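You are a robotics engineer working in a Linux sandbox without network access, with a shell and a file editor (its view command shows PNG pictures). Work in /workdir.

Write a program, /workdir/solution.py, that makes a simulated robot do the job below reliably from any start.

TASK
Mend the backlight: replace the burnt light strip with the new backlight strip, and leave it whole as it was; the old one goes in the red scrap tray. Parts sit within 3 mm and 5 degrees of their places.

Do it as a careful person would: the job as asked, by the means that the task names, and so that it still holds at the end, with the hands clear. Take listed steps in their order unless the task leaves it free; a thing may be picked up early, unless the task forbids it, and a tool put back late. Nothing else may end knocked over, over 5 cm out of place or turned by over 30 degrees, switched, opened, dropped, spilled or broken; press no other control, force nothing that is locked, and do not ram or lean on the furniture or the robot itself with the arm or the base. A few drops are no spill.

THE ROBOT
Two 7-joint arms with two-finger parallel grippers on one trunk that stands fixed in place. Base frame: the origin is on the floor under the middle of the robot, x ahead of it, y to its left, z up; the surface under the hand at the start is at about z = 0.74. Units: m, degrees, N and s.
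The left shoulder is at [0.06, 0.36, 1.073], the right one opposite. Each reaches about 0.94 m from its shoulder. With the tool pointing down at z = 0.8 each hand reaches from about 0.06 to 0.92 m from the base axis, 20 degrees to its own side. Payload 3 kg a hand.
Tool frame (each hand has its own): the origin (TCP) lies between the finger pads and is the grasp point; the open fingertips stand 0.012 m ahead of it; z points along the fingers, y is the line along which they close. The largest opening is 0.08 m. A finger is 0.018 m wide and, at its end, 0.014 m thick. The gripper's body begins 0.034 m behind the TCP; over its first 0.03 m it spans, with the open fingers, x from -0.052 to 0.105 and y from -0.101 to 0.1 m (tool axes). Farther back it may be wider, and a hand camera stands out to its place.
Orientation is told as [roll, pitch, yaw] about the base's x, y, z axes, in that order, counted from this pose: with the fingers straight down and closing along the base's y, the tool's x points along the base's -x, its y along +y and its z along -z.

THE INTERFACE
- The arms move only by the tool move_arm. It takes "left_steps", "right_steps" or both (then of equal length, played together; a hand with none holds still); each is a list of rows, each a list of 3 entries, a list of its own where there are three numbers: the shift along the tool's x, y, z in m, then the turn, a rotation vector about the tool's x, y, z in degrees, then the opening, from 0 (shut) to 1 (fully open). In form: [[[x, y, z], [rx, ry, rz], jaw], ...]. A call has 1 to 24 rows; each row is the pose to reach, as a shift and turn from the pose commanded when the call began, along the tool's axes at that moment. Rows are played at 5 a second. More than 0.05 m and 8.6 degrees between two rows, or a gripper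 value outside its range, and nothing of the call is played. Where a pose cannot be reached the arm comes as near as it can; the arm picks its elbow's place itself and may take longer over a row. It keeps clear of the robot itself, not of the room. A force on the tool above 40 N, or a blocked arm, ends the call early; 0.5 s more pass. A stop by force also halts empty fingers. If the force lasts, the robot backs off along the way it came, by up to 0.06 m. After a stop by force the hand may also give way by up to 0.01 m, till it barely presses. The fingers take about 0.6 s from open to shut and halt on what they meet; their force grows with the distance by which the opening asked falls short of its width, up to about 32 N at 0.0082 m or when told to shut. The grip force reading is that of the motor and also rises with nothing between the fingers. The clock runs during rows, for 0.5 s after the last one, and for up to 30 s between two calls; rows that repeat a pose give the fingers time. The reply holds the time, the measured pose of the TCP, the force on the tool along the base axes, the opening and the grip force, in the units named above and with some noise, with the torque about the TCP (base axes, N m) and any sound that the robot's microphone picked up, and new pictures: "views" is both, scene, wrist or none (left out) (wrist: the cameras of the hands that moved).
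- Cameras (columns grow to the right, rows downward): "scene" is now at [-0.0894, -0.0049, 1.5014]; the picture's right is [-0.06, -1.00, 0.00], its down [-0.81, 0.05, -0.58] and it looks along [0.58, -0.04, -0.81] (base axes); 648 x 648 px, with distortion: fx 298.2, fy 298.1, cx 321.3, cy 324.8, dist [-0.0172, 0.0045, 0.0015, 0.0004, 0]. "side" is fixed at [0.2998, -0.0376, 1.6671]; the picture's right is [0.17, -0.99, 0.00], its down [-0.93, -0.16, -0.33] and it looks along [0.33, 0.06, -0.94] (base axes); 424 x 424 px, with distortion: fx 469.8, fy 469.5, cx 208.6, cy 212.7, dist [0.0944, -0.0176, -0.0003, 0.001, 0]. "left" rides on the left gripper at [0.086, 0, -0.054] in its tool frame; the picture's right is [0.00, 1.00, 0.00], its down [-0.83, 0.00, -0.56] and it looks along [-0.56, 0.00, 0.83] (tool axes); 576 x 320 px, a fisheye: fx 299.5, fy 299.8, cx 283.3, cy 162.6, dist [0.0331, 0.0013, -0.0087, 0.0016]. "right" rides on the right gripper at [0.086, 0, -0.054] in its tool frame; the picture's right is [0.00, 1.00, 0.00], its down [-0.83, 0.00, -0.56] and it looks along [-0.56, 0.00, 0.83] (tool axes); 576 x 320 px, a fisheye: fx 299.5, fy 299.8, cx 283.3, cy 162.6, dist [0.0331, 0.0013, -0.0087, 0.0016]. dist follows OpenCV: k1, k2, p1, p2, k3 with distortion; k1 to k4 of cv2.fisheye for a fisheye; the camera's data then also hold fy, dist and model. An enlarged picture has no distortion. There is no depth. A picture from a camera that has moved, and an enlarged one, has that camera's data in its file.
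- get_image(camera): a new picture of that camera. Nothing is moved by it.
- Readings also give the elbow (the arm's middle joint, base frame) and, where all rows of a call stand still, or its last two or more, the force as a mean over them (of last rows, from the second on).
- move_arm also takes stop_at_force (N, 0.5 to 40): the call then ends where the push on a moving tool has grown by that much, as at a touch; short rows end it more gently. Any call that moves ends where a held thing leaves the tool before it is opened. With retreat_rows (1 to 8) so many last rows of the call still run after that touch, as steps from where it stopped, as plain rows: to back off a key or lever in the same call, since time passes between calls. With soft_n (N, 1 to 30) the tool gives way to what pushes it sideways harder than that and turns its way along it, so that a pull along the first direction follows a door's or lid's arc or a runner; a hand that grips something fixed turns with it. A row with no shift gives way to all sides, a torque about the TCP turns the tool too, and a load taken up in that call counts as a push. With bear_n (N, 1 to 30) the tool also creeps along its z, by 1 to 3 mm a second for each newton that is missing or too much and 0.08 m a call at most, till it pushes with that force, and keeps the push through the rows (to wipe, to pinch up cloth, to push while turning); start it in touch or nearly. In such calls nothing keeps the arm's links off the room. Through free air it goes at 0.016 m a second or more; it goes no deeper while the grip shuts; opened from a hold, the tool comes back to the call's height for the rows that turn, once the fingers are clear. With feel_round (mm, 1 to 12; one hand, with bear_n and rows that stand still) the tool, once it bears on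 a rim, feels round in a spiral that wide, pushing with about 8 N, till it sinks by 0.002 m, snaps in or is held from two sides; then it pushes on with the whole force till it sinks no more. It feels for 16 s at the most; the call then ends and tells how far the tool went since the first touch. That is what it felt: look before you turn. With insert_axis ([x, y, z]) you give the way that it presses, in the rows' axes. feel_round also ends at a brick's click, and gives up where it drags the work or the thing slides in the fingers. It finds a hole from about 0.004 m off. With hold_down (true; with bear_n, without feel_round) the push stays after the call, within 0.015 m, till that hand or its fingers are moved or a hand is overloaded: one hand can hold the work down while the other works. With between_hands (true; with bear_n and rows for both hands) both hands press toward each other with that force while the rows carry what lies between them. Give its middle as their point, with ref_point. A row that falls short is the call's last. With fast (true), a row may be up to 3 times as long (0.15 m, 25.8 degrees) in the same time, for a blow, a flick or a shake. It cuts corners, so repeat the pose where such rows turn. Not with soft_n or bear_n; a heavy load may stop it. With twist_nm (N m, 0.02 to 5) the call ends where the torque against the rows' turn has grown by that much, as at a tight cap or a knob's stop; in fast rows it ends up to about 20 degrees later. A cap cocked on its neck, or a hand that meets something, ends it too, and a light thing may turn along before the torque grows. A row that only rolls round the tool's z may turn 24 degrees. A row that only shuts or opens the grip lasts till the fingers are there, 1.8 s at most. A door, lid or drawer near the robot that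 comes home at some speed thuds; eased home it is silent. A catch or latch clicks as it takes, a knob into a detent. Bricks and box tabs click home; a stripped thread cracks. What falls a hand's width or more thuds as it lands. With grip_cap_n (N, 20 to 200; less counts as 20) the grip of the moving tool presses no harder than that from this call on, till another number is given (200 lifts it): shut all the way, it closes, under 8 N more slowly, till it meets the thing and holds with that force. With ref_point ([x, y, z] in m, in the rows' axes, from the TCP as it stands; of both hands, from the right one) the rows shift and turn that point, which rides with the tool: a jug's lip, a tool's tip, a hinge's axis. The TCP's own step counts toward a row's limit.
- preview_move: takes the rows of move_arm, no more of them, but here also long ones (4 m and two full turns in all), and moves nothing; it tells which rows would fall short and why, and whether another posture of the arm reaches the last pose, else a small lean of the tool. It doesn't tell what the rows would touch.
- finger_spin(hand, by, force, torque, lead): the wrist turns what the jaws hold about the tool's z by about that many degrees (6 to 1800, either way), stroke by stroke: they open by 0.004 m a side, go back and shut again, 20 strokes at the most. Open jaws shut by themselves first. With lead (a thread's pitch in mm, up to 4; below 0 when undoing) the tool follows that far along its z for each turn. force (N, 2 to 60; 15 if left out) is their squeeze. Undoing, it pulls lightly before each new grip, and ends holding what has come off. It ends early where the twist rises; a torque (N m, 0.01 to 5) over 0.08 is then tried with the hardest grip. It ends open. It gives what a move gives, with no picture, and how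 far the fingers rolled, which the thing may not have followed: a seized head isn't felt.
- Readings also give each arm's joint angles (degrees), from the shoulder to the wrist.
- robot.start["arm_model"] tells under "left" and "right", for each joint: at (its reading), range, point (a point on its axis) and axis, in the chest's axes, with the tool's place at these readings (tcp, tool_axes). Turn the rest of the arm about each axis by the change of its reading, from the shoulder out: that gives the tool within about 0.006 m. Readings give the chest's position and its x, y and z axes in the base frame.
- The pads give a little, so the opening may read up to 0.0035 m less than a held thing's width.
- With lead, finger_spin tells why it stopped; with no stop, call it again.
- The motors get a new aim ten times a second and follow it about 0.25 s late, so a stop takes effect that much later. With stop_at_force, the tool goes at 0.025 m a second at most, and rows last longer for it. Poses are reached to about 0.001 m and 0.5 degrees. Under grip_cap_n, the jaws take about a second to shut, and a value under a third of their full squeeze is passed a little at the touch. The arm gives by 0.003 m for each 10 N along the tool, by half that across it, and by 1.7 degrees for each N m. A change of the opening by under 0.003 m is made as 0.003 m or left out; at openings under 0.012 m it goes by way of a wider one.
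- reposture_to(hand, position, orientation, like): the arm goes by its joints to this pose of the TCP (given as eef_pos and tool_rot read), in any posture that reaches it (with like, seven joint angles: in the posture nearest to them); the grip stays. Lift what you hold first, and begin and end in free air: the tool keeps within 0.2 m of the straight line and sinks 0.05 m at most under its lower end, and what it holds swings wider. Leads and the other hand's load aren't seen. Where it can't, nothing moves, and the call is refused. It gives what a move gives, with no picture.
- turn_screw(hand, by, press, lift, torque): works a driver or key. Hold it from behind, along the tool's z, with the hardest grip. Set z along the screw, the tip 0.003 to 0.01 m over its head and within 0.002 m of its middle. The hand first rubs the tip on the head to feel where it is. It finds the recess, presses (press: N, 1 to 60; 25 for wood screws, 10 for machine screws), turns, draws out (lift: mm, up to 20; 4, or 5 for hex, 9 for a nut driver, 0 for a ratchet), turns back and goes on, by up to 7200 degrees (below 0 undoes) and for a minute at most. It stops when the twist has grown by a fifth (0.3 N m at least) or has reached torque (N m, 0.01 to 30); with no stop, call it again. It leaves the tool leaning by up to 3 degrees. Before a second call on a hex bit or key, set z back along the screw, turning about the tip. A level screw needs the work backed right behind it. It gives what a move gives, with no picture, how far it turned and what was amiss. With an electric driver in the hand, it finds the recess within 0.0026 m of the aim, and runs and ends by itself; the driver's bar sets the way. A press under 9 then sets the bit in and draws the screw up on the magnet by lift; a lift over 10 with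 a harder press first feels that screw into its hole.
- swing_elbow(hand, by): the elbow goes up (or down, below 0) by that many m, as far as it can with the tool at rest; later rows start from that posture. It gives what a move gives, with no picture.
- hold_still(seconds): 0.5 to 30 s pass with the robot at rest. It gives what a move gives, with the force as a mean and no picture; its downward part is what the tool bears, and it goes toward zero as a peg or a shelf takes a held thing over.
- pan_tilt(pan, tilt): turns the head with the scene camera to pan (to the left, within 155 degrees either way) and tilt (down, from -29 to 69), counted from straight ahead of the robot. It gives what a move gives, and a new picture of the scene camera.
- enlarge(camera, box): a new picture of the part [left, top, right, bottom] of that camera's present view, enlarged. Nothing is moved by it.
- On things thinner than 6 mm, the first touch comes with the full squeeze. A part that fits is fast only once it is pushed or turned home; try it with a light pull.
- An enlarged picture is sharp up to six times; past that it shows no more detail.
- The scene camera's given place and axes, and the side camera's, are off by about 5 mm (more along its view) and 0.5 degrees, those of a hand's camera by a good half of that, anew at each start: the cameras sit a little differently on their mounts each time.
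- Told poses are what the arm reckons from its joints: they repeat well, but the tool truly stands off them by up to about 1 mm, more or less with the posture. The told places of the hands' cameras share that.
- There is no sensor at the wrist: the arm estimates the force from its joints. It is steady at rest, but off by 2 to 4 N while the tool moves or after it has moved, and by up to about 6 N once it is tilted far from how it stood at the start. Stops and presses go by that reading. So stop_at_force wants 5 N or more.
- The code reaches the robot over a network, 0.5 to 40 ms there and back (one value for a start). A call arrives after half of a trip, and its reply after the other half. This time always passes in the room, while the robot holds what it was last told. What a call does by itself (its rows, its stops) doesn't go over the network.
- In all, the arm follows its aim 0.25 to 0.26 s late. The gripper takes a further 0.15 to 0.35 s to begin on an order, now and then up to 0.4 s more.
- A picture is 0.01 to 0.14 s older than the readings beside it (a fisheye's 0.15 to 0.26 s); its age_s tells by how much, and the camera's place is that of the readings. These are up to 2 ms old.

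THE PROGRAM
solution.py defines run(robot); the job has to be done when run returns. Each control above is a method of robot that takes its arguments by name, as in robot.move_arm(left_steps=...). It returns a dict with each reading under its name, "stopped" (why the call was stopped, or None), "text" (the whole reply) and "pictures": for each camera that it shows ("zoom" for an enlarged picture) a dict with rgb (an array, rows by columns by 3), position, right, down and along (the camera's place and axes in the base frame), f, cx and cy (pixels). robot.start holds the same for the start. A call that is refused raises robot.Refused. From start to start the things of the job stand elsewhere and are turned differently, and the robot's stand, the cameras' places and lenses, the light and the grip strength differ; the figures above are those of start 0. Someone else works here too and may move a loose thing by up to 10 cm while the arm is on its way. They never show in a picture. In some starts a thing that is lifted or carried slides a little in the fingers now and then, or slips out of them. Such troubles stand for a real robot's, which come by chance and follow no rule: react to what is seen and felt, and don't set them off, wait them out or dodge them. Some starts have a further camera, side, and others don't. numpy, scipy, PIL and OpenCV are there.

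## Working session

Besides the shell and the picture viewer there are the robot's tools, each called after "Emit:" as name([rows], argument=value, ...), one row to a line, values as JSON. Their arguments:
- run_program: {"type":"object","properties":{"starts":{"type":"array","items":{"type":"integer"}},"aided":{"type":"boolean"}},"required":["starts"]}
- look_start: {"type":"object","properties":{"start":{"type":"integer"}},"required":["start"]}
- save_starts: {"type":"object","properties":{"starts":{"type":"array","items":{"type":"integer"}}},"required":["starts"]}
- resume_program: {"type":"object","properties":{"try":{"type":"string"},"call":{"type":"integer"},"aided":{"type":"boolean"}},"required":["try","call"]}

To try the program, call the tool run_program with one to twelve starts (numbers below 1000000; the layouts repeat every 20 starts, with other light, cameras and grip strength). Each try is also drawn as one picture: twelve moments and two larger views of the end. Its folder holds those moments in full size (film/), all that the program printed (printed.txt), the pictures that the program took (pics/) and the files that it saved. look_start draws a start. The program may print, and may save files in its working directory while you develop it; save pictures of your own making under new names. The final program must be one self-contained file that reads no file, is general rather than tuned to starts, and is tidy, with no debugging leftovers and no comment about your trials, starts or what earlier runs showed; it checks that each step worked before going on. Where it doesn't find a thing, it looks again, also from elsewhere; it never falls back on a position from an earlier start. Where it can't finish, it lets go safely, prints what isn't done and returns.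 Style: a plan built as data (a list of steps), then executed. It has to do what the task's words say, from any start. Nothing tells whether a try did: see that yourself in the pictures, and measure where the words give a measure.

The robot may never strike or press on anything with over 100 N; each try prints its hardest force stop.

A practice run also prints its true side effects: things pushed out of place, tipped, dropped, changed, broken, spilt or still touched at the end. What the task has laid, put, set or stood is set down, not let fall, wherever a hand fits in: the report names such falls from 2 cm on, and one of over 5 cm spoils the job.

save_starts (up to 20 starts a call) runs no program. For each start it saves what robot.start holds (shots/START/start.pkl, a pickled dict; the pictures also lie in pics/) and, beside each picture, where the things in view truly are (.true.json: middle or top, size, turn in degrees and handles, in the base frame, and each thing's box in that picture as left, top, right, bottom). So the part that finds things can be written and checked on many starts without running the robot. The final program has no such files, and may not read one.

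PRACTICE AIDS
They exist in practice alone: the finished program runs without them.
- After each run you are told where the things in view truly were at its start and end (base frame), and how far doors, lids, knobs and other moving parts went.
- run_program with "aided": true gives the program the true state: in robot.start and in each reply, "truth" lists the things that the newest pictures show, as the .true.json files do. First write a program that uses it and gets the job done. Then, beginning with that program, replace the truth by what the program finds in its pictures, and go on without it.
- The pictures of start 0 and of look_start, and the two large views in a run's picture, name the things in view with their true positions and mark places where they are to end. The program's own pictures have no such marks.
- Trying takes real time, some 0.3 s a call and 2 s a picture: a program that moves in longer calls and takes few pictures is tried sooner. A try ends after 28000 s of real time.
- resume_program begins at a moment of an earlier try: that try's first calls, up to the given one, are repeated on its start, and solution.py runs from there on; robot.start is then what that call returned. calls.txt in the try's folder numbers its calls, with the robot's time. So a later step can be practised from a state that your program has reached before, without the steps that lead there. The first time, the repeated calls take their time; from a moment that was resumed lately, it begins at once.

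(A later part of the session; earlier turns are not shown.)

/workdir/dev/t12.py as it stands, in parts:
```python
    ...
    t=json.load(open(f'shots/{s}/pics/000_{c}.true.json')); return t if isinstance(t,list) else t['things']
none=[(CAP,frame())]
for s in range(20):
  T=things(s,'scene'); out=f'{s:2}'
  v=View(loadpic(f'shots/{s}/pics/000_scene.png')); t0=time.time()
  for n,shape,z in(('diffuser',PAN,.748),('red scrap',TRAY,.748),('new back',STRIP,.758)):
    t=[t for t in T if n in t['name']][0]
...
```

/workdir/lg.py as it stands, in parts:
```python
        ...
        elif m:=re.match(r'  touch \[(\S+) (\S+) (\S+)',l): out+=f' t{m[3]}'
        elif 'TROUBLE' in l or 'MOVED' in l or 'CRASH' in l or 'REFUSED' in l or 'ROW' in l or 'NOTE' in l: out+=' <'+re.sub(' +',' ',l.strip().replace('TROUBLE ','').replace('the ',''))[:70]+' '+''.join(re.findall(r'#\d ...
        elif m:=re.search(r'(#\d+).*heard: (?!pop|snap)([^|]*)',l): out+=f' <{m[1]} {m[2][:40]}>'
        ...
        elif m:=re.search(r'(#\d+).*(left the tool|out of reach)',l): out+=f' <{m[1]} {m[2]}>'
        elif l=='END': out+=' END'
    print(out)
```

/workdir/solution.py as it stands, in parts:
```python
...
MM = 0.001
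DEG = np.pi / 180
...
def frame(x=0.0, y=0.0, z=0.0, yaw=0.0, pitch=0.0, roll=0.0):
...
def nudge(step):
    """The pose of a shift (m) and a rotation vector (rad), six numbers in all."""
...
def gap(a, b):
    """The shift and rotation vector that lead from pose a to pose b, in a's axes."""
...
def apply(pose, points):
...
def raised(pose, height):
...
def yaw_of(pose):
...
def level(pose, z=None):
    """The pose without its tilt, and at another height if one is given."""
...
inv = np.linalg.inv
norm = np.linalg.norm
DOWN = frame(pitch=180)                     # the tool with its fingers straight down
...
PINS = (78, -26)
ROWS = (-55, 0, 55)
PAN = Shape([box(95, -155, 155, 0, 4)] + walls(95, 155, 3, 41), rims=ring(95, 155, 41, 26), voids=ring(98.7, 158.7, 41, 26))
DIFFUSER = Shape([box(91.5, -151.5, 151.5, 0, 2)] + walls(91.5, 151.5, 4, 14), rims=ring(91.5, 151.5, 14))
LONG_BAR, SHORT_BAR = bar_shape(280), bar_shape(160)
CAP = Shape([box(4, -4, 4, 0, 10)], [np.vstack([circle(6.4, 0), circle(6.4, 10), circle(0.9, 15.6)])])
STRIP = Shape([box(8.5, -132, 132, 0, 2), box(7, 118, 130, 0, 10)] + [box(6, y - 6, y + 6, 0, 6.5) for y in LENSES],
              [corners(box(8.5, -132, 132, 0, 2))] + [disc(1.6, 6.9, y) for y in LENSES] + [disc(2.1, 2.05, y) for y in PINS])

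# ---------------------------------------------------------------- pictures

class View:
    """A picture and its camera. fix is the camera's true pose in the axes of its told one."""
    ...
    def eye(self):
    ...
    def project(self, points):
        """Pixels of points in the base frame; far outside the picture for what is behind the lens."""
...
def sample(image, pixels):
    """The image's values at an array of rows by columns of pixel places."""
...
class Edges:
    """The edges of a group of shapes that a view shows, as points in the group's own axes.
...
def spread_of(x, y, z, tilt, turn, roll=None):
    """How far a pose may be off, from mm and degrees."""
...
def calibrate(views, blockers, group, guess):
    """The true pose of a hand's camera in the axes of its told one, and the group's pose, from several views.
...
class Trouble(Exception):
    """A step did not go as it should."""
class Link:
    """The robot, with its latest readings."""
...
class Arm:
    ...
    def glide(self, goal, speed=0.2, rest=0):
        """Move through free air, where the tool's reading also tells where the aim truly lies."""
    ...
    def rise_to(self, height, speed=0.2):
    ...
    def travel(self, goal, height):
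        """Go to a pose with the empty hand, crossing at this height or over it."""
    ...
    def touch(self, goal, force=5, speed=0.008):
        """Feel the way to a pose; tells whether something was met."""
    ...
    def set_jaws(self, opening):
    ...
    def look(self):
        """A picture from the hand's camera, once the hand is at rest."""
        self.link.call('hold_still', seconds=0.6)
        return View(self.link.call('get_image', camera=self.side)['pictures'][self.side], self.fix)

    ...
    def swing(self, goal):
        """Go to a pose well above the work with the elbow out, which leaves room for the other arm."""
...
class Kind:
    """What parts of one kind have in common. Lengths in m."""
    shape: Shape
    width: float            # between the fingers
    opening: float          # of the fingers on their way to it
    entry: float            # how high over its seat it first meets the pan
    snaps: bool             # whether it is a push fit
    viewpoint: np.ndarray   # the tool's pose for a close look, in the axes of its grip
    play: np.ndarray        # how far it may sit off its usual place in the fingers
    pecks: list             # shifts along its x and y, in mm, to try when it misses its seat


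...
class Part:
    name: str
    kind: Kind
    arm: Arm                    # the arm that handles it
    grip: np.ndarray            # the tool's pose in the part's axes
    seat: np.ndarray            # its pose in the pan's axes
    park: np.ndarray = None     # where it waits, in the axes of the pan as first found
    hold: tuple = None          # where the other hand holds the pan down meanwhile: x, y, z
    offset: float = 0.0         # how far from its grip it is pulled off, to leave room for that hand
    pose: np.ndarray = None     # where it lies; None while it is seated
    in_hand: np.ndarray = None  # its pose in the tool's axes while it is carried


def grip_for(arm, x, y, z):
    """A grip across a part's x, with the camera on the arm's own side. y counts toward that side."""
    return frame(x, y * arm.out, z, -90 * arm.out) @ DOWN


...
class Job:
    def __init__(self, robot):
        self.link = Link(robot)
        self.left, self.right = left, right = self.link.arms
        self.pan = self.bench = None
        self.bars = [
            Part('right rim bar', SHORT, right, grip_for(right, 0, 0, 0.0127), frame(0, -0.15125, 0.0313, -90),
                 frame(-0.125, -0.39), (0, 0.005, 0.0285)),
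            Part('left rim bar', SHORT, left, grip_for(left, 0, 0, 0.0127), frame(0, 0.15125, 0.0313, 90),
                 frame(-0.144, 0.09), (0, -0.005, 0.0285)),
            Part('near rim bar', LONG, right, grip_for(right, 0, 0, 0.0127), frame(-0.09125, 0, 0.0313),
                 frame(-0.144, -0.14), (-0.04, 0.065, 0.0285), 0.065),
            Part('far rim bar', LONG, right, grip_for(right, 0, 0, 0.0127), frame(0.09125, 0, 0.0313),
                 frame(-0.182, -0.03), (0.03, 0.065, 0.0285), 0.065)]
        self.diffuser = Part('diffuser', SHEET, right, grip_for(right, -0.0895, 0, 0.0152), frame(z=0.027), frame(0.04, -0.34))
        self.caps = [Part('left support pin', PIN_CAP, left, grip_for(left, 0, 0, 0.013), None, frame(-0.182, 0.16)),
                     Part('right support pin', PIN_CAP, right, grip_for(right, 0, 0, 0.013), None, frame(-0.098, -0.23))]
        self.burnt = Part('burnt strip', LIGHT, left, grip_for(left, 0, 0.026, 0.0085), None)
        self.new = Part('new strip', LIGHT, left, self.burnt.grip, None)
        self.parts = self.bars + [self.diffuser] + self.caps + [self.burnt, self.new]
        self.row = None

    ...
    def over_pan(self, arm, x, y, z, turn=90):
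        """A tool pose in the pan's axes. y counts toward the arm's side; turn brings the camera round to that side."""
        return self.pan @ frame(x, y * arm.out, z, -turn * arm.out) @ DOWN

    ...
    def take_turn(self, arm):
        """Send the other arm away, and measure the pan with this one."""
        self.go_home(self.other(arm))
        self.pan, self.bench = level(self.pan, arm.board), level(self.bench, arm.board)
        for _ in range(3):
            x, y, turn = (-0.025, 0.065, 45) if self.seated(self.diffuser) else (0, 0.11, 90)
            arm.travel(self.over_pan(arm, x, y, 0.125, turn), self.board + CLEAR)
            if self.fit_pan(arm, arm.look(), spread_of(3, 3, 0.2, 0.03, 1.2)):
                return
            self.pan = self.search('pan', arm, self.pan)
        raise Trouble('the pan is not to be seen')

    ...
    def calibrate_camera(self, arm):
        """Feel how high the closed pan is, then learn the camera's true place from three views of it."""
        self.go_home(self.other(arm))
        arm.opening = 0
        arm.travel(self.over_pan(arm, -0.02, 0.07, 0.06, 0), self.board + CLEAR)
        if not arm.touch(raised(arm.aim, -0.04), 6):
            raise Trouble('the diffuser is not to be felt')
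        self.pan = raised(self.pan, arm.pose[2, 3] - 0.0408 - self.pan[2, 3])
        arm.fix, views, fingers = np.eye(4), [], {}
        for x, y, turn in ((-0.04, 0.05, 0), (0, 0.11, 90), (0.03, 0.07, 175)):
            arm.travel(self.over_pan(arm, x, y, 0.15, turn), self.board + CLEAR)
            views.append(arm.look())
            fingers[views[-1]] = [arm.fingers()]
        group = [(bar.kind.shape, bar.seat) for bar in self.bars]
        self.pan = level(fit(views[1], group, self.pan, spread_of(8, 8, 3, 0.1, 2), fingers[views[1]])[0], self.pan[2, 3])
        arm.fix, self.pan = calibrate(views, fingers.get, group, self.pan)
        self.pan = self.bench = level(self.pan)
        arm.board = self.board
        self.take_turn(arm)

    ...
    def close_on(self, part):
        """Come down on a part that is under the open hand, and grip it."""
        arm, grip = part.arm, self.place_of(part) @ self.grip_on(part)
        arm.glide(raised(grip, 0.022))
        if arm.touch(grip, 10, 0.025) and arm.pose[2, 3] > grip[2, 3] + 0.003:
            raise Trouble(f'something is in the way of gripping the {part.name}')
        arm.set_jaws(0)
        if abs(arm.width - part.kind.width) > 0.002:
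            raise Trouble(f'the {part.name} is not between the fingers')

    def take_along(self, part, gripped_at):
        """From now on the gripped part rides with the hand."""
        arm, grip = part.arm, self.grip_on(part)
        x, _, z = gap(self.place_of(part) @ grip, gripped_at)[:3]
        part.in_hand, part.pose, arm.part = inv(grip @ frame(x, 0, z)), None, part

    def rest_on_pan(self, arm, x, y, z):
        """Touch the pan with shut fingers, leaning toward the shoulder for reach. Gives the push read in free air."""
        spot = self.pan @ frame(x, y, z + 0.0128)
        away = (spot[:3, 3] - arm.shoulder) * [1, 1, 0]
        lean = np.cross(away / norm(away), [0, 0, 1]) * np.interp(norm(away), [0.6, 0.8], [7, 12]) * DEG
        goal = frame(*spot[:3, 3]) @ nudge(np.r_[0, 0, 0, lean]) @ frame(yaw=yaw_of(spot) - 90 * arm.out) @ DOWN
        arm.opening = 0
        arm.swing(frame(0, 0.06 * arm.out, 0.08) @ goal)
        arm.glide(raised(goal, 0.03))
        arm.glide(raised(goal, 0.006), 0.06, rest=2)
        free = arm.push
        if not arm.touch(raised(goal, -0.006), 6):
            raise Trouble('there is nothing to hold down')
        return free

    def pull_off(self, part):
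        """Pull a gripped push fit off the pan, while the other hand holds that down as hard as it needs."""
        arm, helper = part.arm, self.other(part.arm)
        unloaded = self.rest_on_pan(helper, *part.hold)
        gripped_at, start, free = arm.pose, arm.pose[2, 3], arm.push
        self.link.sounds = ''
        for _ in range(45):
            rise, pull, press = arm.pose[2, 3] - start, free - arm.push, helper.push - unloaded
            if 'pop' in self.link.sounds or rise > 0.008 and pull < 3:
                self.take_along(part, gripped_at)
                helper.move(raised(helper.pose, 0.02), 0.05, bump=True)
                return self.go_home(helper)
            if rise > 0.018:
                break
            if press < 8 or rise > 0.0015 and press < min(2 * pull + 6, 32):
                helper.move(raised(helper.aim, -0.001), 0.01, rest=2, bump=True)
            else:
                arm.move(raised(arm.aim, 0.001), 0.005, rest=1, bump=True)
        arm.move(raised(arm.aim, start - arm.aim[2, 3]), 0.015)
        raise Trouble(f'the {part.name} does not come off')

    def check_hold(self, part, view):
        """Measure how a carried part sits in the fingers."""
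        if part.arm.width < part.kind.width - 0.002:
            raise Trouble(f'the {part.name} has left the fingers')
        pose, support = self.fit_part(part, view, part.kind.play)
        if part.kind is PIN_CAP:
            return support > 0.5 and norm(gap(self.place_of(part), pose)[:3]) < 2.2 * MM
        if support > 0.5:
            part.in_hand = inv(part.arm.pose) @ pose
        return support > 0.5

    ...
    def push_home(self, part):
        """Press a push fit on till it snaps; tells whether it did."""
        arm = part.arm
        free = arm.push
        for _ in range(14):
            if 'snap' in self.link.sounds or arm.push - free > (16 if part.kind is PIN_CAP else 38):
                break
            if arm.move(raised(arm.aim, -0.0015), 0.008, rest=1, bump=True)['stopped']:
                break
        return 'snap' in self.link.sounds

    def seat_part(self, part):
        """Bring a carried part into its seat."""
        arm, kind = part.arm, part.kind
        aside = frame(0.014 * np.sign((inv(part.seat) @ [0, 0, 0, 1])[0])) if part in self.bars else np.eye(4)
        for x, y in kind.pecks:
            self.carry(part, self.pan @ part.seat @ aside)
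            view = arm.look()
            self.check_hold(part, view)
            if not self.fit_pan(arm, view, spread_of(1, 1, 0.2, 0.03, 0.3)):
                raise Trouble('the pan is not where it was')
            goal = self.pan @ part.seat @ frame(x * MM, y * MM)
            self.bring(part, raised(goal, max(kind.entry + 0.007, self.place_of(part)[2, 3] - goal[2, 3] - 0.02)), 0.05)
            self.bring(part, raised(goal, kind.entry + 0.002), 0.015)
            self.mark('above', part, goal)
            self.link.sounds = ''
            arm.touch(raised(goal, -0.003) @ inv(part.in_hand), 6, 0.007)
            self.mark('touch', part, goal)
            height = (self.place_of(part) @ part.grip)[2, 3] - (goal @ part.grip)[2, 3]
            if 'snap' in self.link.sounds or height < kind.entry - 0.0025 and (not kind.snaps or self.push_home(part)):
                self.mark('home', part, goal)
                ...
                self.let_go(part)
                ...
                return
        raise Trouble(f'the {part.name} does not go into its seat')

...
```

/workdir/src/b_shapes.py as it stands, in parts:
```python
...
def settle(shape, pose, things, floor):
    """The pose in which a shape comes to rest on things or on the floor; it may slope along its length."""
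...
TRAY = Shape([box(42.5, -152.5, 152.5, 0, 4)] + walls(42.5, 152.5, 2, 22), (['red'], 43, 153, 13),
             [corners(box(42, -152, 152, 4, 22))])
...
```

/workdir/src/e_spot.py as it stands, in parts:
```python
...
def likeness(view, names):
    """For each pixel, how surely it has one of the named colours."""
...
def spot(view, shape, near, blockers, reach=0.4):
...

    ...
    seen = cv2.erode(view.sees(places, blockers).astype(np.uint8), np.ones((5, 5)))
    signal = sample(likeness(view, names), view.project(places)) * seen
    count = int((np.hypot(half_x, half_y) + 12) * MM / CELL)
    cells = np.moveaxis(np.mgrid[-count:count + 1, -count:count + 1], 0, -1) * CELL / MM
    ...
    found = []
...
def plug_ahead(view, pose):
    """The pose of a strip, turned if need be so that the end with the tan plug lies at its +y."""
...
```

```bash
cd /workdir && cat > src/g_job.py <<'E'


# ---------------------------------------------------------------- the parts

@dataclass
class Kind:
    """What parts of one kind have in common. Lengths in m."""
    shape: Shape
    width: float            # between the fingers
    entry: float            # how high over its seat it first meets the pan
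    snap: float             # the hardest push that may be needed to snap it on; 0 if it is only laid in
    viewpoint: np.ndarray   # the tool's pose for a close look, in the axes of its grip
    play: np.ndarray        # how far it may sit off its usual place in the fingers, if the hand's camera can tell
    pecks: list             # shifts along its x and y, in mm, to try when it misses its seat


ACROSS = [(0, 0), (0, 0), (1, 0), (-1, 0)]
AROUND = [(0, 0), (0, 1.2), (0, -1.2), (1.2, 0), (-1.2, 0)]
LONG = Kind(LONG_BAR, 0.012, 0.009, 38, frame(0.08, 0, -0.06), spread_of(0.5, 0.1, 0.3, 1.5, 0.5, roll=0.2), ACROSS)
SHORT = Kind(SHORT_BAR, 0.012, 0.009, 38, frame(0.02, 0, -0.05), spread_of(0.5, 2, 0.3, 1.5, 0.5, roll=0.2), ACROSS)
SHEET = Kind(DIFFUSER, 0.004, 0.014, 0, frame(-0.04, 0, -0.06), None, AROUND)
PIN_CAP = Kind(CAP, 0.0125, 0.0065, 16, frame(0, 0, -0.05), None, AROUND)
LIGHT = Kind(STRIP, 0.0165, 0.008, 0, frame(0.02, 0, -0.05), spread_of(0.5, 1.5, 1.5, 1.5, 0.5, roll=0.5), AROUND)


@dataclass(eq=False)
class Part:
    name: str
    kind: Kind
    arm: Arm                    # the arm that handles it
    grip: np.ndarray            # the tool's pose in the part's axes
    seat: np.ndarray = None     # its pose in the pan's axes
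    park: np.ndarray = None     # where it waits, in the axes of the pan as first found
    hold: tuple = None          # where the other hand holds the pan down meanwhile: x, y, z
    offset: float = 0.0         # how far from its grip it is pulled off, to leave room for that hand
    pose: np.ndarray = None     # where it lies; None while it is seated or carried
    in_hand: np.ndarray = None  # its pose in the tool's axes while it is carried
    astray: bool = False        # whether it has to be searched for


def grip_for(arm, x, y, z):
    """A grip across a part's x, with the camera on the arm's own side. y counts toward that side."""
    return frame(x, y * arm.out, z, -90 * arm.out) @ DOWN


# ---------------------------------------------------------------- the job

BOARD = 0.748               # about how high the board is, till it has been felt
RESTS = 0.010               # the new strip's foot over the board
CARRY = 0.049               # a carried part's foot over the board: just clear of the closed pan
CLEAR = 0.085               # an empty hand over the board
OPEN = 0.024                # the fingers on their way to a part
LOOKOUTS = [(0, 0, 90), (0, 0, 0), (0, 0.25, 0), (0, -0.25, 0), (0, 0.5, 0), (0, -0.5, 0)]


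class Job:
    def __init__(self, robot):
        self.link = Link(robot)
        self.left, self.right = left, right = self.link.arms
        self.pan = self.bench = self.tray = frame(0.6, 0, BOARD)
        self.bars = [
            Part('right rim bar', SHORT, right, grip_for(right, 0, 0, 0.0127), frame(0, -0.15125, 0.0313, -90),
                 frame(-0.125, -0.39), (0, 0.005, 0.0285)),
            Part('left rim bar', SHORT, left, grip_for(left, 0, 0, 0.0127), frame(0, 0.15125, 0.0313, 90),
                 frame(-0.144, 0.09), (0, -0.005, 0.0285)),
            Part('near rim bar', LONG, right, grip_for(right, 0, 0, 0.0127), frame(-0.09125, 0, 0.0313),
                 frame(-0.144, -0.14), (-0.04, 0.065, 0.0285), 0.065),
            Part('far rim bar', LONG, right, grip_for(right, 0, 0, 0.0127), frame(0.09125, 0, 0.0313),
                 frame(-0.182, -0.03), (0.03, 0.065, 0.0285), 0.065)]
        self.diffuser = Part('diffuser', SHEET, right, grip_for(right, -0.0895, 0, 0.0152), frame(z=0.027), frame(0.04, -0.34))
        self.caps = [Part('left support pin', PIN_CAP, left, grip_for(left, 0, 0, 0.013), park=frame(-0.182, 0.16)),
                     Part('right support pin', PIN_CAP, right, grip_for(right, 0, 0, 0.013), park=frame(-0.098, -0.23))]
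        self.burnt = Part('burnt strip', LIGHT, left, grip_for(left, 0, 0.026, 0.0085), park=frame(-0.1, 0.19, 0, 90))
        self.new = Part('new strip', LIGHT, left, self.burnt.grip)
        self.parts = self.bars + [self.diffuser] + self.caps + [self.burnt, self.new]
        self.row = None

    # ---- what stands where

    @property
    def board(self):
        return self.bench[2, 3]

    def other(self, arm):
        return self.right if arm is self.left else self.left

    def seated(self, part):
        return part.pose is None and part.in_hand is None and part.seat is not None

    def place_of(self, part):
        if part.in_hand is not None:
            return part.arm.pose @ part.in_hand
        return self.pan @ part.seat if self.seated(part) else part.pose

    def placed(self, *but):
        """The parts whose place is known, as a list of (shape, pose)."""
        places = [(part, self.place_of(part)) for part in self.parts if part not in but and not part.astray]
        return [(part.kind.shape, pose) for part, pose in places if pose is not None]

    def fittings(self, shape, places):
        """What stays in the other rows of the open pan: a shape at some (y, z) of each, in the pan's axes."""
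        rows = [] if self.seated(self.diffuser) else [x for x in ROWS if x != self.row]
        return [(shape, frame(x * MM, y * MM, z * MM)) for x in rows for y, z in places]

    def fit_pan(self, arm, view, spread):
        """Measure the pan by its edges and by those of its bars and pins; tells whether it showed."""
        bars = [bar for bar in self.bars if self.seated(bar)]
        group = [(PAN, np.eye(4))] + [(bar.kind.shape, bar.seat) for bar in bars] + self.fittings(CAP, [(y, 11) for y in PINS])
        pose, support = fit(view, group, self.pan, spread, self.placed(*bars))
        if support > 0.7:
            self.pan = level(pose, arm.board)
        return support > 0.7

    def fit_part(self, part, view, guess, spread):
        return fit(view, [(part.kind.shape, np.eye(4))], guess, spread, self.placed(part) + [(PAN, self.pan)])

    # ---- looking

    def over_pan(self, arm, x, y, z, turn=90):
        """A tool pose in the pan's axes. y counts toward the arm's side; turn brings the camera round to that side."""
        return self.pan @ frame(x, y * arm.out, z, -turn * arm.out) @ DOWN

    def go_home(self, arm):
        home = self.bench @ frame(-0.02, 0.32 * arm.out, 0.17, -90 * arm.out) @ DOWN
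        if norm(gap(arm.aim, home)) > 0.02:
            arm.travel(home, self.board + CLEAR)
            arm.swing(home)

    def overlook(self, arm, place, turn):
        """A view of a place from high above: by this arm, or by the other one if the place is well on that side."""
        if (place[1, 3] - self.bench[1, 3]) * arm.out < -0.15:
            arm = self.other(arm)
        self.go_home(self.other(arm))
        goal = frame(*place[:2, 3], self.board + 0.28, -turn * arm.out) @ frame(-0.05) @ DOWN
        goal[0, 3] = min(goal[0, 3], self.bench[0, 3] + 0.05)
        reach = goal[:2, 3] - arm.shoulder[:2]
        goal[:2, 3] = arm.shoulder[:2] + reach * np.clip(norm(reach), 0.35, 0.72) / norm(reach)
        arm.travel(goal, self.board + CLEAR)
        return arm.look()

    def search(self, shape, arm, near, blockers):
        """Look for a shape from above, first where it should be, then elsewhere. Gives the view and the pose, or None."""
        for x, y, turn in LOOKOUTS:
            centre = frame(x, y) @ near
            for _ in range(2):
                view = self.overlook(arm, centre, turn)
                pose, score = spot(view, shape, centre, blockers)
                if score < 0.25 or norm(gap(centre, pose)[:2]) < 0.04:
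                    break
                centre = frame(*pose[:3, 3], yaw_of(near))
            if score > 0.5:
                return view, plug_ahead(view, pose) if shape is STRIP else pose
        return None

    def locate(self, name, shape, arm, near):
        """The view in which a thing that must be there was found, and its pose."""
        found = self.search(shape, arm, near, [])
        if not found:
            raise Trouble(f'the {name} is not to be seen')
        return found

    def guesses(self, part):
        """The poses in which a part that is astray may lie."""
        shape = part.kind.shape
        strips = [(other, self.pan @ pose) for other, pose in self.fittings(STRIP, [(0, 9)])]
        caps = [(other, self.pan @ pose) for other, pose in self.fittings(CAP, [(y, 11) for y in PINS])]
        supports = self.placed(part) + [(PAN, self.pan), (TRAY, self.tray)] + strips + caps
        believed = part.pose if part.pose[2, 3] < self.board + RESTS + 0.002 else settle(shape, part.pose, supports, self.board)
        found = self.search(shape, part.arm, level(believed), self.placed(part) + caps)
        if not found:
            return [believed]
        view, seen = found
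        ray, poses = seen[:3, 3] - view.eye, [seen]
        for height in self.board + np.array([0, 0.015, 0.03, 0.045]):
            rest = settle(shape, frame(*ray * (height - seen[2, 3]) / ray[2]) @ seen, supports, self.board)
            if abs(rest[2, 3] - height) < 0.012:
                poses.append(rest)
        return poses

    def take_turn(self, arm):
        """Send the other arm away, and measure the pan with this one."""
        self.pan, self.bench = level(self.pan, arm.board), level(self.bench, arm.board)
        x, y, turn = (-0.025, 0.065, 45) if self.seated(self.diffuser) else (0, 0.11, 90)
        for _ in range(3):
            self.go_home(self.other(arm))
            arm.travel(self.over_pan(arm, x, y, 0.125, turn), self.board + CLEAR)
            if self.fit_pan(arm, arm.look(), spread_of(3, 3, 0.2, 0.03, 1.2)):
                return
            view, self.pan = self.locate('pan', PAN, arm, self.pan)
            self.fit_pan(arm, view, spread_of(6, 6, 0.2, 0.03, 2))
        raise Trouble('the pan cannot be measured')

    # ---- handling one part

    def grip_on(self, part):
        return part.grip @ frame(part.offset if self.seated(part) else 0)

    def close_on(self, part):
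        """Come down on a part that is under the open hand, and grip it."""
        arm, grip = part.arm, self.place_of(part) @ self.grip_on(part)
        arm.glide(raised(grip, 0.022))
        if arm.touch(grip, 10, 0.025) and arm.pose[2, 3] > grip[2, 3] + 0.007:
            raise Trouble(f'something is in the way of gripping the {part.name}')
        arm.set_jaws(0)
        if abs(arm.width - part.kind.width) > 0.002:
            raise Trouble(f'the {part.name} is not between the fingers')

    def take_along(self, part, gripped_at):
        """From now on the gripped part rides with the hand."""
        grip = self.grip_on(part)
        x, _, z = gap(self.place_of(part) @ grip, gripped_at)[:3]
        part.in_hand, part.pose, part.astray = inv(grip @ frame(x, 0, z)), None, False

    def rest_on_pan(self, arm, x, y, z):
        """Touch the pan with shut fingers, leaning toward the shoulder for reach. Gives the push read in free air."""
        place = self.pan @ frame(x, y, z + 0.0128)
        away = (place[:3, 3] - arm.shoulder) * [1, 1, 0]
        lean = np.cross(away / norm(away), [0, 0, 1]) * np.interp(norm(away), [0.6, 0.8], [7, 12]) * DEG
        goal = frame(*place[:3, 3]) @ nudge(np.r_[0, 0, 0, lean]) @ frame(yaw=yaw_of(place) - 90 * arm.out) @ DOWN
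        arm.opening = 0
        arm.swing(frame(0, 0.06 * arm.out, 0.08) @ goal)
        arm.glide(raised(goal, 0.03))
        arm.glide(raised(goal, 0.006), 0.06, rest=2)
        free = arm.push
        if not arm.touch(raised(goal, -0.006), 6):
            raise Trouble('there is nothing to hold down')
        return free

    def pull_off(self, part):
        """Pull a gripped push fit off the pan, while the other hand holds that down as hard as it needs."""
        arm, helper = part.arm, self.other(part.arm)
        unloaded = self.rest_on_pan(helper, *part.hold)
        gripped_at, start, free = arm.pose, arm.pose[2, 3], arm.push
        self.link.sounds = ''
        for _ in range(45):
            rise, pull, press = arm.pose[2, 3] - start, free - arm.push, helper.push - unloaded
            if 'pop' in self.link.sounds or rise > 0.008 and pull < 3:
                self.take_along(part, gripped_at)
                helper.move(raised(helper.pose, 0.02), 0.05, bump=True)
                return self.go_home(helper)
            if rise > 0.018:
                break
            if press < 8 or rise > 0.0015 and press < min(2 * pull + 6, 32):
                helper.move(raised(helper.aim, -0.001), 0.01, rest=2, bump=True)
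            else:
                arm.move(raised(arm.aim, 0.001), 0.005, rest=1, bump=True)
        arm.move(raised(arm.aim, start - arm.aim[2, 3]), 0.015)
        raise Trouble(f'the {part.name} does not come off')

    def take_out(self, part):
        """Grip a seated part, and free it."""
        arm = part.arm
        self.take_turn(arm)
        arm.opening = OPEN
        above = raised(self.place_of(part) @ self.grip_on(part), 0.08)
        if part.kind.snap:
            arm.swing(above)
            self.close_on(part)
            self.pull_off(part)
        else:
            arm.travel(above, self.board + CLEAR)
            self.close_on(part)
            self.take_along(part, arm.pose)

    def pick_up(self, part):
        """Measure where a loose part lies, and grip it."""
        arm = part.arm
        guesses = self.guesses(part) if part.astray else [part.pose]
        turn = 0.01 if part.kind is PIN_CAP else 1.5
        spread = spread_of(4, 4, 3, turn, turn, roll=0.1) if part.astray else spread_of(3, 3, 0.2, 0.1, turn)
        self.go_home(self.other(arm))
        arm.opening = OPEN
        arm.travel(level(max(guesses, key=lambda pose: pose[2, 3])) @ part.grip @ part.kind.viewpoint, self.board + CLEAR)
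        view = arm.look()
        pose, support = max((self.fit_part(part, view, guess, spread) for guess in guesses), key=lambda result: result[1])
        rough, part.astray = part.astray, True
        if support < 0.5:
            raise Trouble(f'the {part.name} is not where it was')
        part.pose = pose if rough else level(pose)
        self.close_on(part)
        if part.park is None:
            part.park = inv(self.bench) @ level(part.pose)
        self.take_along(part, arm.pose)

    def check_hold(self, part):
        """Make sure that a carried part is still in the fingers, and measure how it sits there. Gives the view."""
        view = part.arm.look()
        if part.arm.width < part.kind.width - 0.002:
            raise Trouble(f'the {part.name} has left the fingers')
        if part.kind.play is not None:
            pose, support = self.fit_part(part, view, self.place_of(part), part.kind.play)
            if support > 0.5:
                part.in_hand = inv(part.arm.pose) @ pose
        return view

    def bring(self, part, pose, speed=0.1):
        part.arm.glide(pose @ inv(part.in_hand), speed)

    def carry(self, part, goal):
        """Lift a part just clear of the pan and bring it over its goal. Gives the view from there."""
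        sag = 0.15 * abs(part.in_hand[0, 3]) if part in self.bars else 0
        height = self.board + CARRY + sag
        here = part.arm.aim @ part.in_hand
        if here[2, 3] < height - 0.002:
            self.bring(part, level(here, height), 0.05)
            self.check_hold(part)
        self.bring(part, level(goal, height))
        return self.check_hold(part)

    def let_go(self, part):
        arm = part.arm
        part.pose, part.in_hand = self.place_of(part), None
        arm.set_jaws(OPEN)
        arm.glide(raised(arm.aim, 0.03), 0.08)

    def set_down(self, part, goal):
        """Lower a carried part to a pose under it till it touches, and let it go."""
        arm = part.arm
        self.bring(part, level(goal, self.board + CARRY - 0.005), 0.05)
        if not arm.touch(raised(goal, 0.008) @ inv(part.in_hand), 10, 0.025):
            arm.touch(raised(goal, -0.012) @ inv(part.in_hand))
        self.let_go(part)
        part.astray = part.pose[2, 3] > goal[2, 3] + 0.008
        part.pose = level(part.pose, goal[2, 3])

    def push_home(self, part):
        """Press a push fit on till it snaps; tells whether it did."""
        arm = part.arm
        free = arm.push
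        for _ in range(14):
            if 'snap' in self.link.sounds or arm.push - free > part.kind.snap:
                break
            if arm.move(raised(arm.aim, -0.0015), 0.008, rest=1, bump=True)['stopped']:
                break
        return 'snap' in self.link.sounds

    def peck(self, part, goal):
        """Lower a carried part to a pose under it; tells whether it went home there."""
        arm, kind = part.arm, part.kind
        self.bring(part, raised(goal, max(kind.entry + 0.007, self.place_of(part)[2, 3] - goal[2, 3] - 0.02)), 0.05)
        self.bring(part, raised(goal, kind.entry + 0.002), 0.015)
        self.link.sounds = ''
        arm.touch(raised(goal, -0.003) @ inv(part.in_hand), 6, 0.007)
        entered = (self.place_of(part) @ part.grip)[2, 3] - (goal @ part.grip)[2, 3] < kind.entry - 0.0025
        return 'snap' in self.link.sounds or entered and (not kind.snap or self.push_home(part))

    def seat_part(self, part):
        """Bring a carried part into its seat."""
        arm = part.arm
        aside = frame(0.014 * np.sign(inv(part.seat)[0, 3])) if part in self.bars else np.eye(4)
        for x, y in part.kind.pecks:
            view = self.carry(part, self.pan @ part.seat @ aside)
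            if part is not self.diffuser and not self.fit_pan(arm, view, spread_of(1, 1, 0.2, 0.03, 0.3)):
                raise Trouble('the pan is not where it was')
            if self.peck(part, self.pan @ part.seat @ frame(x * MM, y * MM)):
                arm.move(raised(arm.aim, arm.pose[2, 3] - arm.aim[2, 3]), 0.02, bump=True)
                self.let_go(part)
                part.pose = None
                return
        raise Trouble(f'the {part.name} does not go into its seat')

    # ---- the steps; each one goes on from whatever state an attempt before it has left

    def survey(self):
        """With the arms aside, find the pan, the tray and the new strip roughly with the head's camera."""
        for arm in (self.left, self.right):
            arm.opening = 0
            arm.glide(frame(0.45, 0.45 * arm.out, 1.0) @ DOWN)
        for pan, tilt in ((0, 50), (-25, 45), (25, 45)):
            view = View(self.link.call('pan_tilt', pan=pan, tilt=tilt)['pictures']['scene'])
            pose, score = spot(view, PAN, frame(0.6, 0, BOARD), [], 0.5)
            if score > 0.6:
                self.pan = self.bench = pose
                break
        self.tray = spot(view, TRAY, self.pan @ frame(yaw=90), [], 0.55)[0]
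        self.new.pose = spot(view, STRIP, self.pan @ frame(z=RESTS, yaw=90), [(PAN, self.pan)], 0.5)[0]

    def calibrate_camera(self, arm):
        """Feel how high the closed pan is, then learn the camera's true place from three views of it."""
        self.pan = self.locate('pan', PAN, arm, self.pan)[1]
        self.go_home(self.other(arm))
        arm.opening = 0
        arm.travel(self.over_pan(arm, -0.02, 0.07, 0.07, 0), self.board + CLEAR)
        if not arm.touch(raised(arm.aim, -0.06), 6):
            raise Trouble('the diffuser is not to be felt')
        self.pan = level(self.pan, arm.pose[2, 3] - 0.0408)
        arm.fix, views = np.eye(4), []
        for x, y, turn in ((-0.04, 0.05, 0), (0, 0.11, 90), (0.03, 0.07, 175)):
            arm.travel(self.over_pan(arm, x, y, 0.15, turn), self.board + CLEAR)
            views.append(arm.look())
        group = [(bar.kind.shape, bar.seat) for bar in self.bars]
        pose, support = fit(views[1], group, self.pan, spread_of(8, 8, 3, 0.1, 2), [])
        if support < 0.5:
            raise Trouble('the pan is not where it was')
        arm.fix, pose = calibrate(views, group, level(pose, self.pan[2, 3]))
        self.pan = self.bench = level(pose)
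        arm.board = self.board
        self.take_turn(arm)

    def find_new_strip(self):
        self.new.pose = self.locate('new strip', STRIP, self.new.arm, level(self.new.pose, self.board + RESTS))[1]

    def set_aside(self, part):
        if self.seated(part):
            self.take_out(part)
        elif part.astray:
            self.pick_up(part)
        if part.in_hand is not None:
            self.carry(part, self.bench @ part.park)
            self.set_down(part, self.bench @ part.park)

    def find_burnt_strip(self):
        """The burnt strip is the one that has yellowed."""
        for turn in (90, 0):
            view = self.overlook(self.left, self.pan, turn)
            tints = [yellowness(view, self.pan, [(x, y, 11) for y in (-84, -78, -72, 16, 26, 36)]) for x in ROWS]
            if max(tints) > np.median(tints) + 0.05:
                break
        else:
            raise Trouble('no strip looks burnt')
        self.row = x = ROWS[np.argmax(tints)]
        self.burnt.seat = self.new.seat = frame(x * MM, 0, 0.009)
        for cap, y, lens in zip(self.caps, PINS, (-52, 104)):
            cap.seat, cap.hold = frame(x * MM, y * MM, 0.011), (x * MM, lens * MM, 0.0155)

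    def scrap(self, part):
        """Lay a part in the tray, and make sure that it lies inside."""
        if part.in_hand is not None:
            self.set_aside(part)
        self.tray = self.locate('tray', TRAY, part.arm, level(self.tray, self.board))[1]
        self.take_out(part) if self.seated(part) else self.pick_up(part)
        goal = raised(self.tray, 0.004)
        if fit(self.carry(part, goal), [(TRAY, np.eye(4))], self.tray, spread_of(3, 3, 1, 0.1, 1), self.placed())[1] < 0.5:
            raise Trouble('the tray is not where it was')
        self.set_down(part, goal)
        view, self.tray = self.locate('tray', TRAY, part.arm, self.tray)
        pose, score = spot(view, STRIP, raised(self.tray, 0.004), [])
        if score < 0.4 or np.any(np.abs(apply(inv(self.tray) @ pose, [(0, -0.132, 0), (0, 0.132, 0)])[:, :2]) > (0.036, 0.152)):
            part.astray = True
            raise Trouble(f'the {part.name} is not in the tray')

    def put_in(self, part):
        if part.in_hand is not None or part.astray and part.park is not None:
            self.set_aside(part)
        self.take_turn(part.arm)
        self.pick_up(part)
        self.seat_part(part)

    def finish(self):
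        """Look the closed pan over, and draw both hands back."""
        self.take_turn(self.right)
        self.go_home(self.right)

    def plan(self):
        """The steps of the job: what each is for, its action and that action's arguments."""
        return ([('find the things', self.survey)]
                + [(f'calibrate the {arm.side} camera', self.calibrate_camera, arm) for arm in (self.right, self.left)]
                + [('find the new strip', self.find_new_strip)]
                + [(f'take off the {part.name}', self.set_aside, part) for part in self.bars + [self.diffuser]]
                + [('find the burnt strip', self.find_burnt_strip)]
                + [(f'take off the {cap.name}', self.set_aside, cap) for cap in self.caps]
                + [('scrap the burnt strip', self.scrap, self.burnt)]
                + [(f'put in the {part.name}', self.put_in, part)
                   for part in [self.new] + self.caps[::-1] + [self.diffuser] + self.bars[::-1]]
                + [('look the backlight over', self.finish)])

    # ---- when something goes wrong

    def stand_back(self):
        """Note a part that has left the fingers, and lift the hands that carry nothing out of the work."""
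        self.link.call('hold_still', seconds=1)
        for part in self.parts:
            if part.in_hand is not None and part.arm.width < part.kind.width - 0.002:
                part.pose, part.in_hand, part.astray = level(self.place_of(part)), None, True
        for arm in (self.left, self.right):
            if not any(part.arm is arm and part.in_hand is not None for part in self.parts):
                if arm.width > 0.002:
                    arm.set_jaws(OPEN)
                arm.rise_to(self.board + CLEAR, 0.1)

    def carry_out(self, name, action, *arguments):
        """Do a step, starting it anew when it goes wrong; tells whether it got done."""
        for attempt in range(6):
            try:
                if attempt:
                    self.stand_back()
                action(*arguments)
                return True
            except Trouble as trouble:
                print(f'Could not {name}: {trouble}.')
        return False

    def give_up(self):
        """Set down what is held, and draw the hands back."""
        self.stand_back()
        for part in self.parts:
            if part.in_hand is not None:
                self.set_aside(part)
        for arm in (self.left, self.right):
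            arm.rise_to(self.board + 2 * CLEAR)


def run(robot):
    job = Job(robot)
    steps = job.plan()
    while steps and job.carry_out(*steps[0]):
        steps.pop(0)
    if steps:
        job.carry_out('let go', job.give_up)
        print('Not done:', '; '.join(name for name, *_ in steps))
E
cat > dev/z_debug.py <<'E'


# ======================= practice instrumentation (not part of the final program) =======================
import pickle, re, traceback, functools
def log(*a):
    with open('log.txt','a') as f: print(*a,file=f)
def sh(g): return '['+' '.join(f'{v:.1f}' for v in g[:3]*1e3)+' | '+' '.join(f'{v:.2f}' for v in g[3:]/DEG)+']'
DBG={'n':0,'truth':[],'job':None,'seen':{},'fits':0,'spots':0}
TN={'right rim bar':'short','left rim bar':'short','near rim bar':'long','far rim bar':'long','diffuser':'diffuser','left support pin':'pin','right support pin':'pin','burnt strip':'burnt','new strip':'new back','pan':'backlight pan','tray':'red scrap'}
def true_of(name,pose):
    ts=[t for t in DBG['truth'] if TN.get(name,name) in t['name']]
    if not ts: return None
    return min(ts,key=lambda t:0 if pose is None else norm(np.array(t['centre'][:2])-pose[:2,3]))
def tr(name,pose):
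    t=true_of(name,pose)
    if not t or t.get('old'): return ''
    return f"T({(t['centre'][0]-pose[0,3])*1e3:.0f},{(t['centre'][1]-pose[1,3])*1e3:.0f},{(t['foot_top_z'][0]-pose[2,3])*1e3:.0f} yaw {(t['yaw']-yaw_of(pose)+45)%90-45:.0f} tilt {t['tilt']})"
_call=Link.call
def call(self,control,**a):
    DBG['n']+=1
    try: r=_call(self,control,**a)
    except self.robot.Refused as e: log('  REFUSED',control,a.get('hand'),a.get('position'),e); raise
    if r.get('truth'):
        names={t['name'] for t in r['truth']}
        DBG['truth']=r['truth']+[dict(t,old=True) for t in (DBG['truth'] or self.robot.start.get('truth') or []) if t['name'] not in names]
        for t in r['truth']:
            if any(k in t['name'] for k in ('pan','red scrap','leaflet','cloth')):
                v=np.array(t['centre']); o=DBG['seen'].get(t['name'])
                if o is not None and norm(v-o)>0.0065: log('  ## MOVED',t['name'],np.round((v-o)*1e3),t.get('yaw'))
                DBG['seen'][t['name']]=v
    ex=[l for l in r['text'].split('\n') if not l.startswith(('left_','right_','clock','chest','head ')) and 'joints allow' not in l and 'stops so far' not in l and 'picture' not in l]
    ex=' | '.join(ex)
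    if ex and control in('move_arm','reposture_to','hold_still') and ('heard' in ex or control!='hold_still' and 'as much as was asked' not in ex): log(f"  #{DBG['n']} t={r['clock']}",ex[:260])
    with open('trace.txt','a') as f:
        g=self.readings; print(DBG['n'],g['clock'],control,*[(s[0],g[s+'_eef_pos'],g[s+'_tool_rot'],g[s+'_wrist_force'],g[s+'_gripper_width']) for s in ('left','right')],ex[:400],file=f)
    return r
Link.call=call
def vdump(view):
    if not hasattr(view,'png'): view.png=cv2.imencode('.png',view.rgb.astype(np.uint8))[1]
    return dict(n=DBG['n'],png=view.png,told=view.told,pose=view.pose,focal=view.focal,centre=view.centre,model=view.model,dist=view.dist,fingers=[(dict(boxes=s.boxes),p) for s,p in view.fingers],truth=DBG['truth'])
_fit=fit
def fit(view,group,guess,spread,blockers):
    pose,s=_fit(view,group,guess,spread,blockers); DBG['last']=(gap(guess,pose),s,len(Edges(view,group,pose,blockers).points),pose); DBG['fits']+=1
    with open('fits.pkl','ab') as f: pickle.dump(dict(vdump(view),group=[(dict(s.__dict__),p) for s,p in group],guess=guess,spread=spread,blockers=[(dict(boxes=s.boxes),p) for s,p in blockers],result=pose,support=s),f)
    if group[0][0] is TRAY: log('  tray',lastfit('tray'))
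    return pose,s
_spot=spot
def spot(view,shape,near,blockers,reach=0.4):
    pose,s=_spot(view,shape,near,blockers,reach)
    name=[n for n,x in (('pan',PAN),('tray',TRAY),('strip',STRIP),('long',LONG_BAR),('short',SHORT_BAR),('pin',CAP),('diffuser',DIFFUSER)) if x is shape][0]
    with open('spots.pkl','ab') as f: pickle.dump(dict(vdump(view),shape=dict(shape.__dict__),near=near,reach=reach,blockers=[(dict(boxes=s.boxes),p) for s,p in blockers],result=pose,score=s),f)
    log(f"  spot {name} #{DBG['n']} p{DBG['spots']} s={s:.2f} {sh(gap(near,pose))} {tr(name,pose)}"); DBG['spots']+=1
    return pose,s
def wrap(name,after=None,before=None):
    f=getattr(Job,name)
    @functools.wraps(f)
    def g(self,*a,**k):
        if before: before(self,*a)
        r=f(self,*a,**k)
        if after: after(self,r,*a)
        return r
    setattr(Job,name,g)
def lastfit(n): g,s,c,p=DBG['last']; return f"#{DBG['n']} f{DBG['fits']-1} {sh(g)} s={s:.2f}/{c} {tr(n,p)}"
wrap('fit_pan',lambda j,r,arm,*a:log('  pan',arm.side[0],lastfit('pan')))
wrap('fit_part',lambda j,r,p,*a:log('  held' if p.in_hand is not None else '  part',lastfit(p.name),f'w={p.arm.width*1e3:.1f}'))
wrap('calibrate_camera',lambda j,r,arm:log('  fix',sh(gap(np.eye(4),arm.fix)),'pan',np.round(j.pan[:3,3],4)))
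wrap('carry_out',before=lambda j,n,a,*s:log(f"== {a.__name__} {getattr(s[0],'name',getattr(s[0],'side','')) if s else ''} #{DBG['n']} t={j.link.readings['clock']}"))
wrap('let_go',before=lambda j,p:log(f"  let go z={(j.place_of(p)[2,3]-j.board)*1e3:.1f}"))
wrap('check_hold',lambda j,r,p:p.kind.play is None and log('  hold',tr(p.name,j.place_of(p)),f'w={p.arm.width*1e3:.1f}'))
wrap('find_burnt_strip',lambda j,r:log('  ROW',j.row))
wrap('guesses',lambda j,r,p:log('  GUESSES',p.name,[(np.round((inv(j.bench)@g)[:3,3]*1e3).astype(int).tolist(),round(yaw_of(g))) for g in r]))
_yellow=yellowness
def yellowness(*a):
    y=_yellow(*a); log(f'    yellow {y:.2f}'); return y
_peck=Job.peck
def peck(self,part,goal):
    arm=part.arm; touch=arm.touch
    def t(*a,**k):
        r=touch(*a,**k); log('  touch',sh(gap(goal,self.place_of(part))),f'F={arm.push:.0f}'); return r
    arm.touch=t
    try: r=_peck(self,part,goal)
    finally: del arm.touch
    log('  home' if r else '  miss',sh(gap(goal,self.place_of(part))),f'F={arm.push:.0f}'); return r
Job.peck=peck
_pull=Job.pull_off
def pull(self,part):
    arm=part.arm; h=self.other(arm); f0=arm.push; z0=arm.pose[2,3]; rec=[]; mv=arm.move
    def move(*a,**k):
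        rec.append((round(f0-arm.push),round(h.push),round(float(arm.pose[2,3]-z0)*1e3,1))); return mv(*a,**k)
    arm.move=move
    try: _pull(self,part)
    finally: del arm.move; log('  PULL',part.name,'max',max([r[0] for r in rec]+[0]),'last',rec[-2:],'n',len(rec))
Job.pull_off=pull
_print=print
def print(*a,**k):
    if 'file' not in k: log('  TROUBLE',str(a[0]).split(': ',1)[-1],*a[1:],f"#{DBG['n']}")
    _print(*a,**k)
_run=run
def run(robot):
    try: _run(robot); log('END',robot.hold_still(seconds=.5)['clock'])
    except Exception: log('CRASH',traceback.format_exc()[-900:])
E
cat > mkd.sh <<'E'
#!/bin/bash
cat /workdir/src/*.py /workdir/dev/z_debug.py "$@" > /workdir/solution.py; python -m pyflakes /workdir/solution.py 2>/dev/null; python -c "import sys; sys.path.insert(0,'/workdir'); import solution"
E
sed -i "s/elif l=='END': out+=' END'/elif l.startswith('END'): out+=' '+l/; s/or 'NOTE' in l/or 'GUESSES' in l/" lg.py
cat > dev/x_flat.py <<'E'
# experiment: pick the burnt strip up again where it lies flat, and seat the last bar 4 mm off along its length
_plan=Job.plan
def plan(self):
    st=_plan(self); k=[i for i,s in enumerate(st) if s[0].startswith('scrap')][0]
    def again(part):
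        part.astray=True; self.set_aside(part)
    def skew():
        self.bars[0].seat=self.bars[0].seat; _p=self.peck
        self.peck=lambda part,goal:_p(part,goal@frame(0,0.0045))
    return st[:k+1]+[('again',again,self.burnt),st[k]]+st[k+1:-2]+[('skew',skew)]+st[-2:]
Job.plan=plan
E
./mkd.sh dev/x_flat.py; python - <<'E'
import re
s=open('/workdir/src/e_spot.py').read()
s=s.replace("    signal = sample(likeness(view, names), view.project(places)) * seen\n","    signal = (sample(likeness(view, names), view.project(places)) - 0.5) * seen\n")
open('/workdir/src/e_spot.py','w').write(s)
E
./mkd.sh dev/x_flat.py; sed -i 's/none=\[(CAP,frame())\]/none=[]/; s/range(20)/range(0,20,4)/' dev/t12.py; python dev/t12.py
```

```text
 0 | 0.86 [5 4] 0 | 0.87 [-3  3] 0 | 0.80 [1 3] 0 plug 90 5.5s
 4 | 0.81 [15 10] 0 | 0.88 [7 7] 2 | 0.68 [9 7] 2 plug 92 7.4s
 8 | 0.83 [25  0] 0 | 0.77 [13  5] 0 | 0.77 [21  3] 0 plug 90 6.8s
12 | 0.86 [ 3 -6] 0 | 0.86 [ 5 -6] 0 | 0.67 [ 5 -7] 0 plug 90 5.3s
16 | 0.85 [-1  6] 2 | 0.89 [-5  5] 0 | 0.78 [-5  5] 0 plug 90 5.5s
```

```bash
cd /workdir && python - <<'E'
p='src/g_job.py'; s=open(p).read()
s=s.replace(", park=frame(-0.1, 0.19, 0, 90))",")")
s=s.replace('''        if part.in_hand is not None:
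            self.set_aside(part)
        self.tray = self.locate('tray', TRAY, part.arm, level(self.tray, self.board))[1]
        self.take_out(part) if self.seated(part) else self.pick_up(part)
        goal = raised(self.tray, 0.004)
''','''        if part.in_hand is not None:
            self.seat_part(part)
        self.tray = self.locate('tray', TRAY, part.arm, level(self.tray, self.board))[1]
        goal = raised(self.tray, 0.004)
        part.park = inv(self.bench) @ goal
        if self.seated(part):
            self.take_out(part)
        else:
            self.pick_up(part)
''')
s=s.replace('''        view, self.tray = self.locate('tray', TRAY, part.arm, self.tray)
        pose, score = spot(view, STRIP, raised(self.tray, 0.004), [])
        if score < 0.4 or np.any(np.abs(apply(inv(self.tray) @ pose, [(0, -0.132, 0), (0, 0.132, 0)])[:, :2]) > (0.036, 0.152)):
''','''        view, self.tray = self.locate('tray', TRAY, part.arm, self.tray)
        pose, score = spot(view, STRIP, raised(self.tray, 0.004), [(STRIP, self.new.pose)])
        ends = apply(inv(self.tray) @ pose, [(0, -0.132, 0), (0, 0.132, 0)])
        if score < 0.4 or np.any(np.abs(ends[:, :2]) > (0.036, 0.152)):
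''')
open(p,'w').write(s)
p='dev/x_flat.py'; s=open(p).read()
s=s.replace("part.astray=True; self.set_aside(part)","part.astray=True; self.scrap(part)").replace("('again',again,self.burnt),st[k]]","('again',again,self.burnt)]")
s=s.replace("    def again(part):\n        part.astray=True; self.scrap(part)","    def again(part):\n        if not DBG.get('again'): DBG['again']=1; part.astray=True; self.scrap(part)\n        elif part.in_hand is not None or part.pose is None or abs((inv(self.tray)@part.pose)[0,3])>.03: self.scrap(part)\n        else: part.astray=False")
open(p,'w').write(s)
E
./mkd.sh dev/x_flat.py
```

```text
(no output)
```

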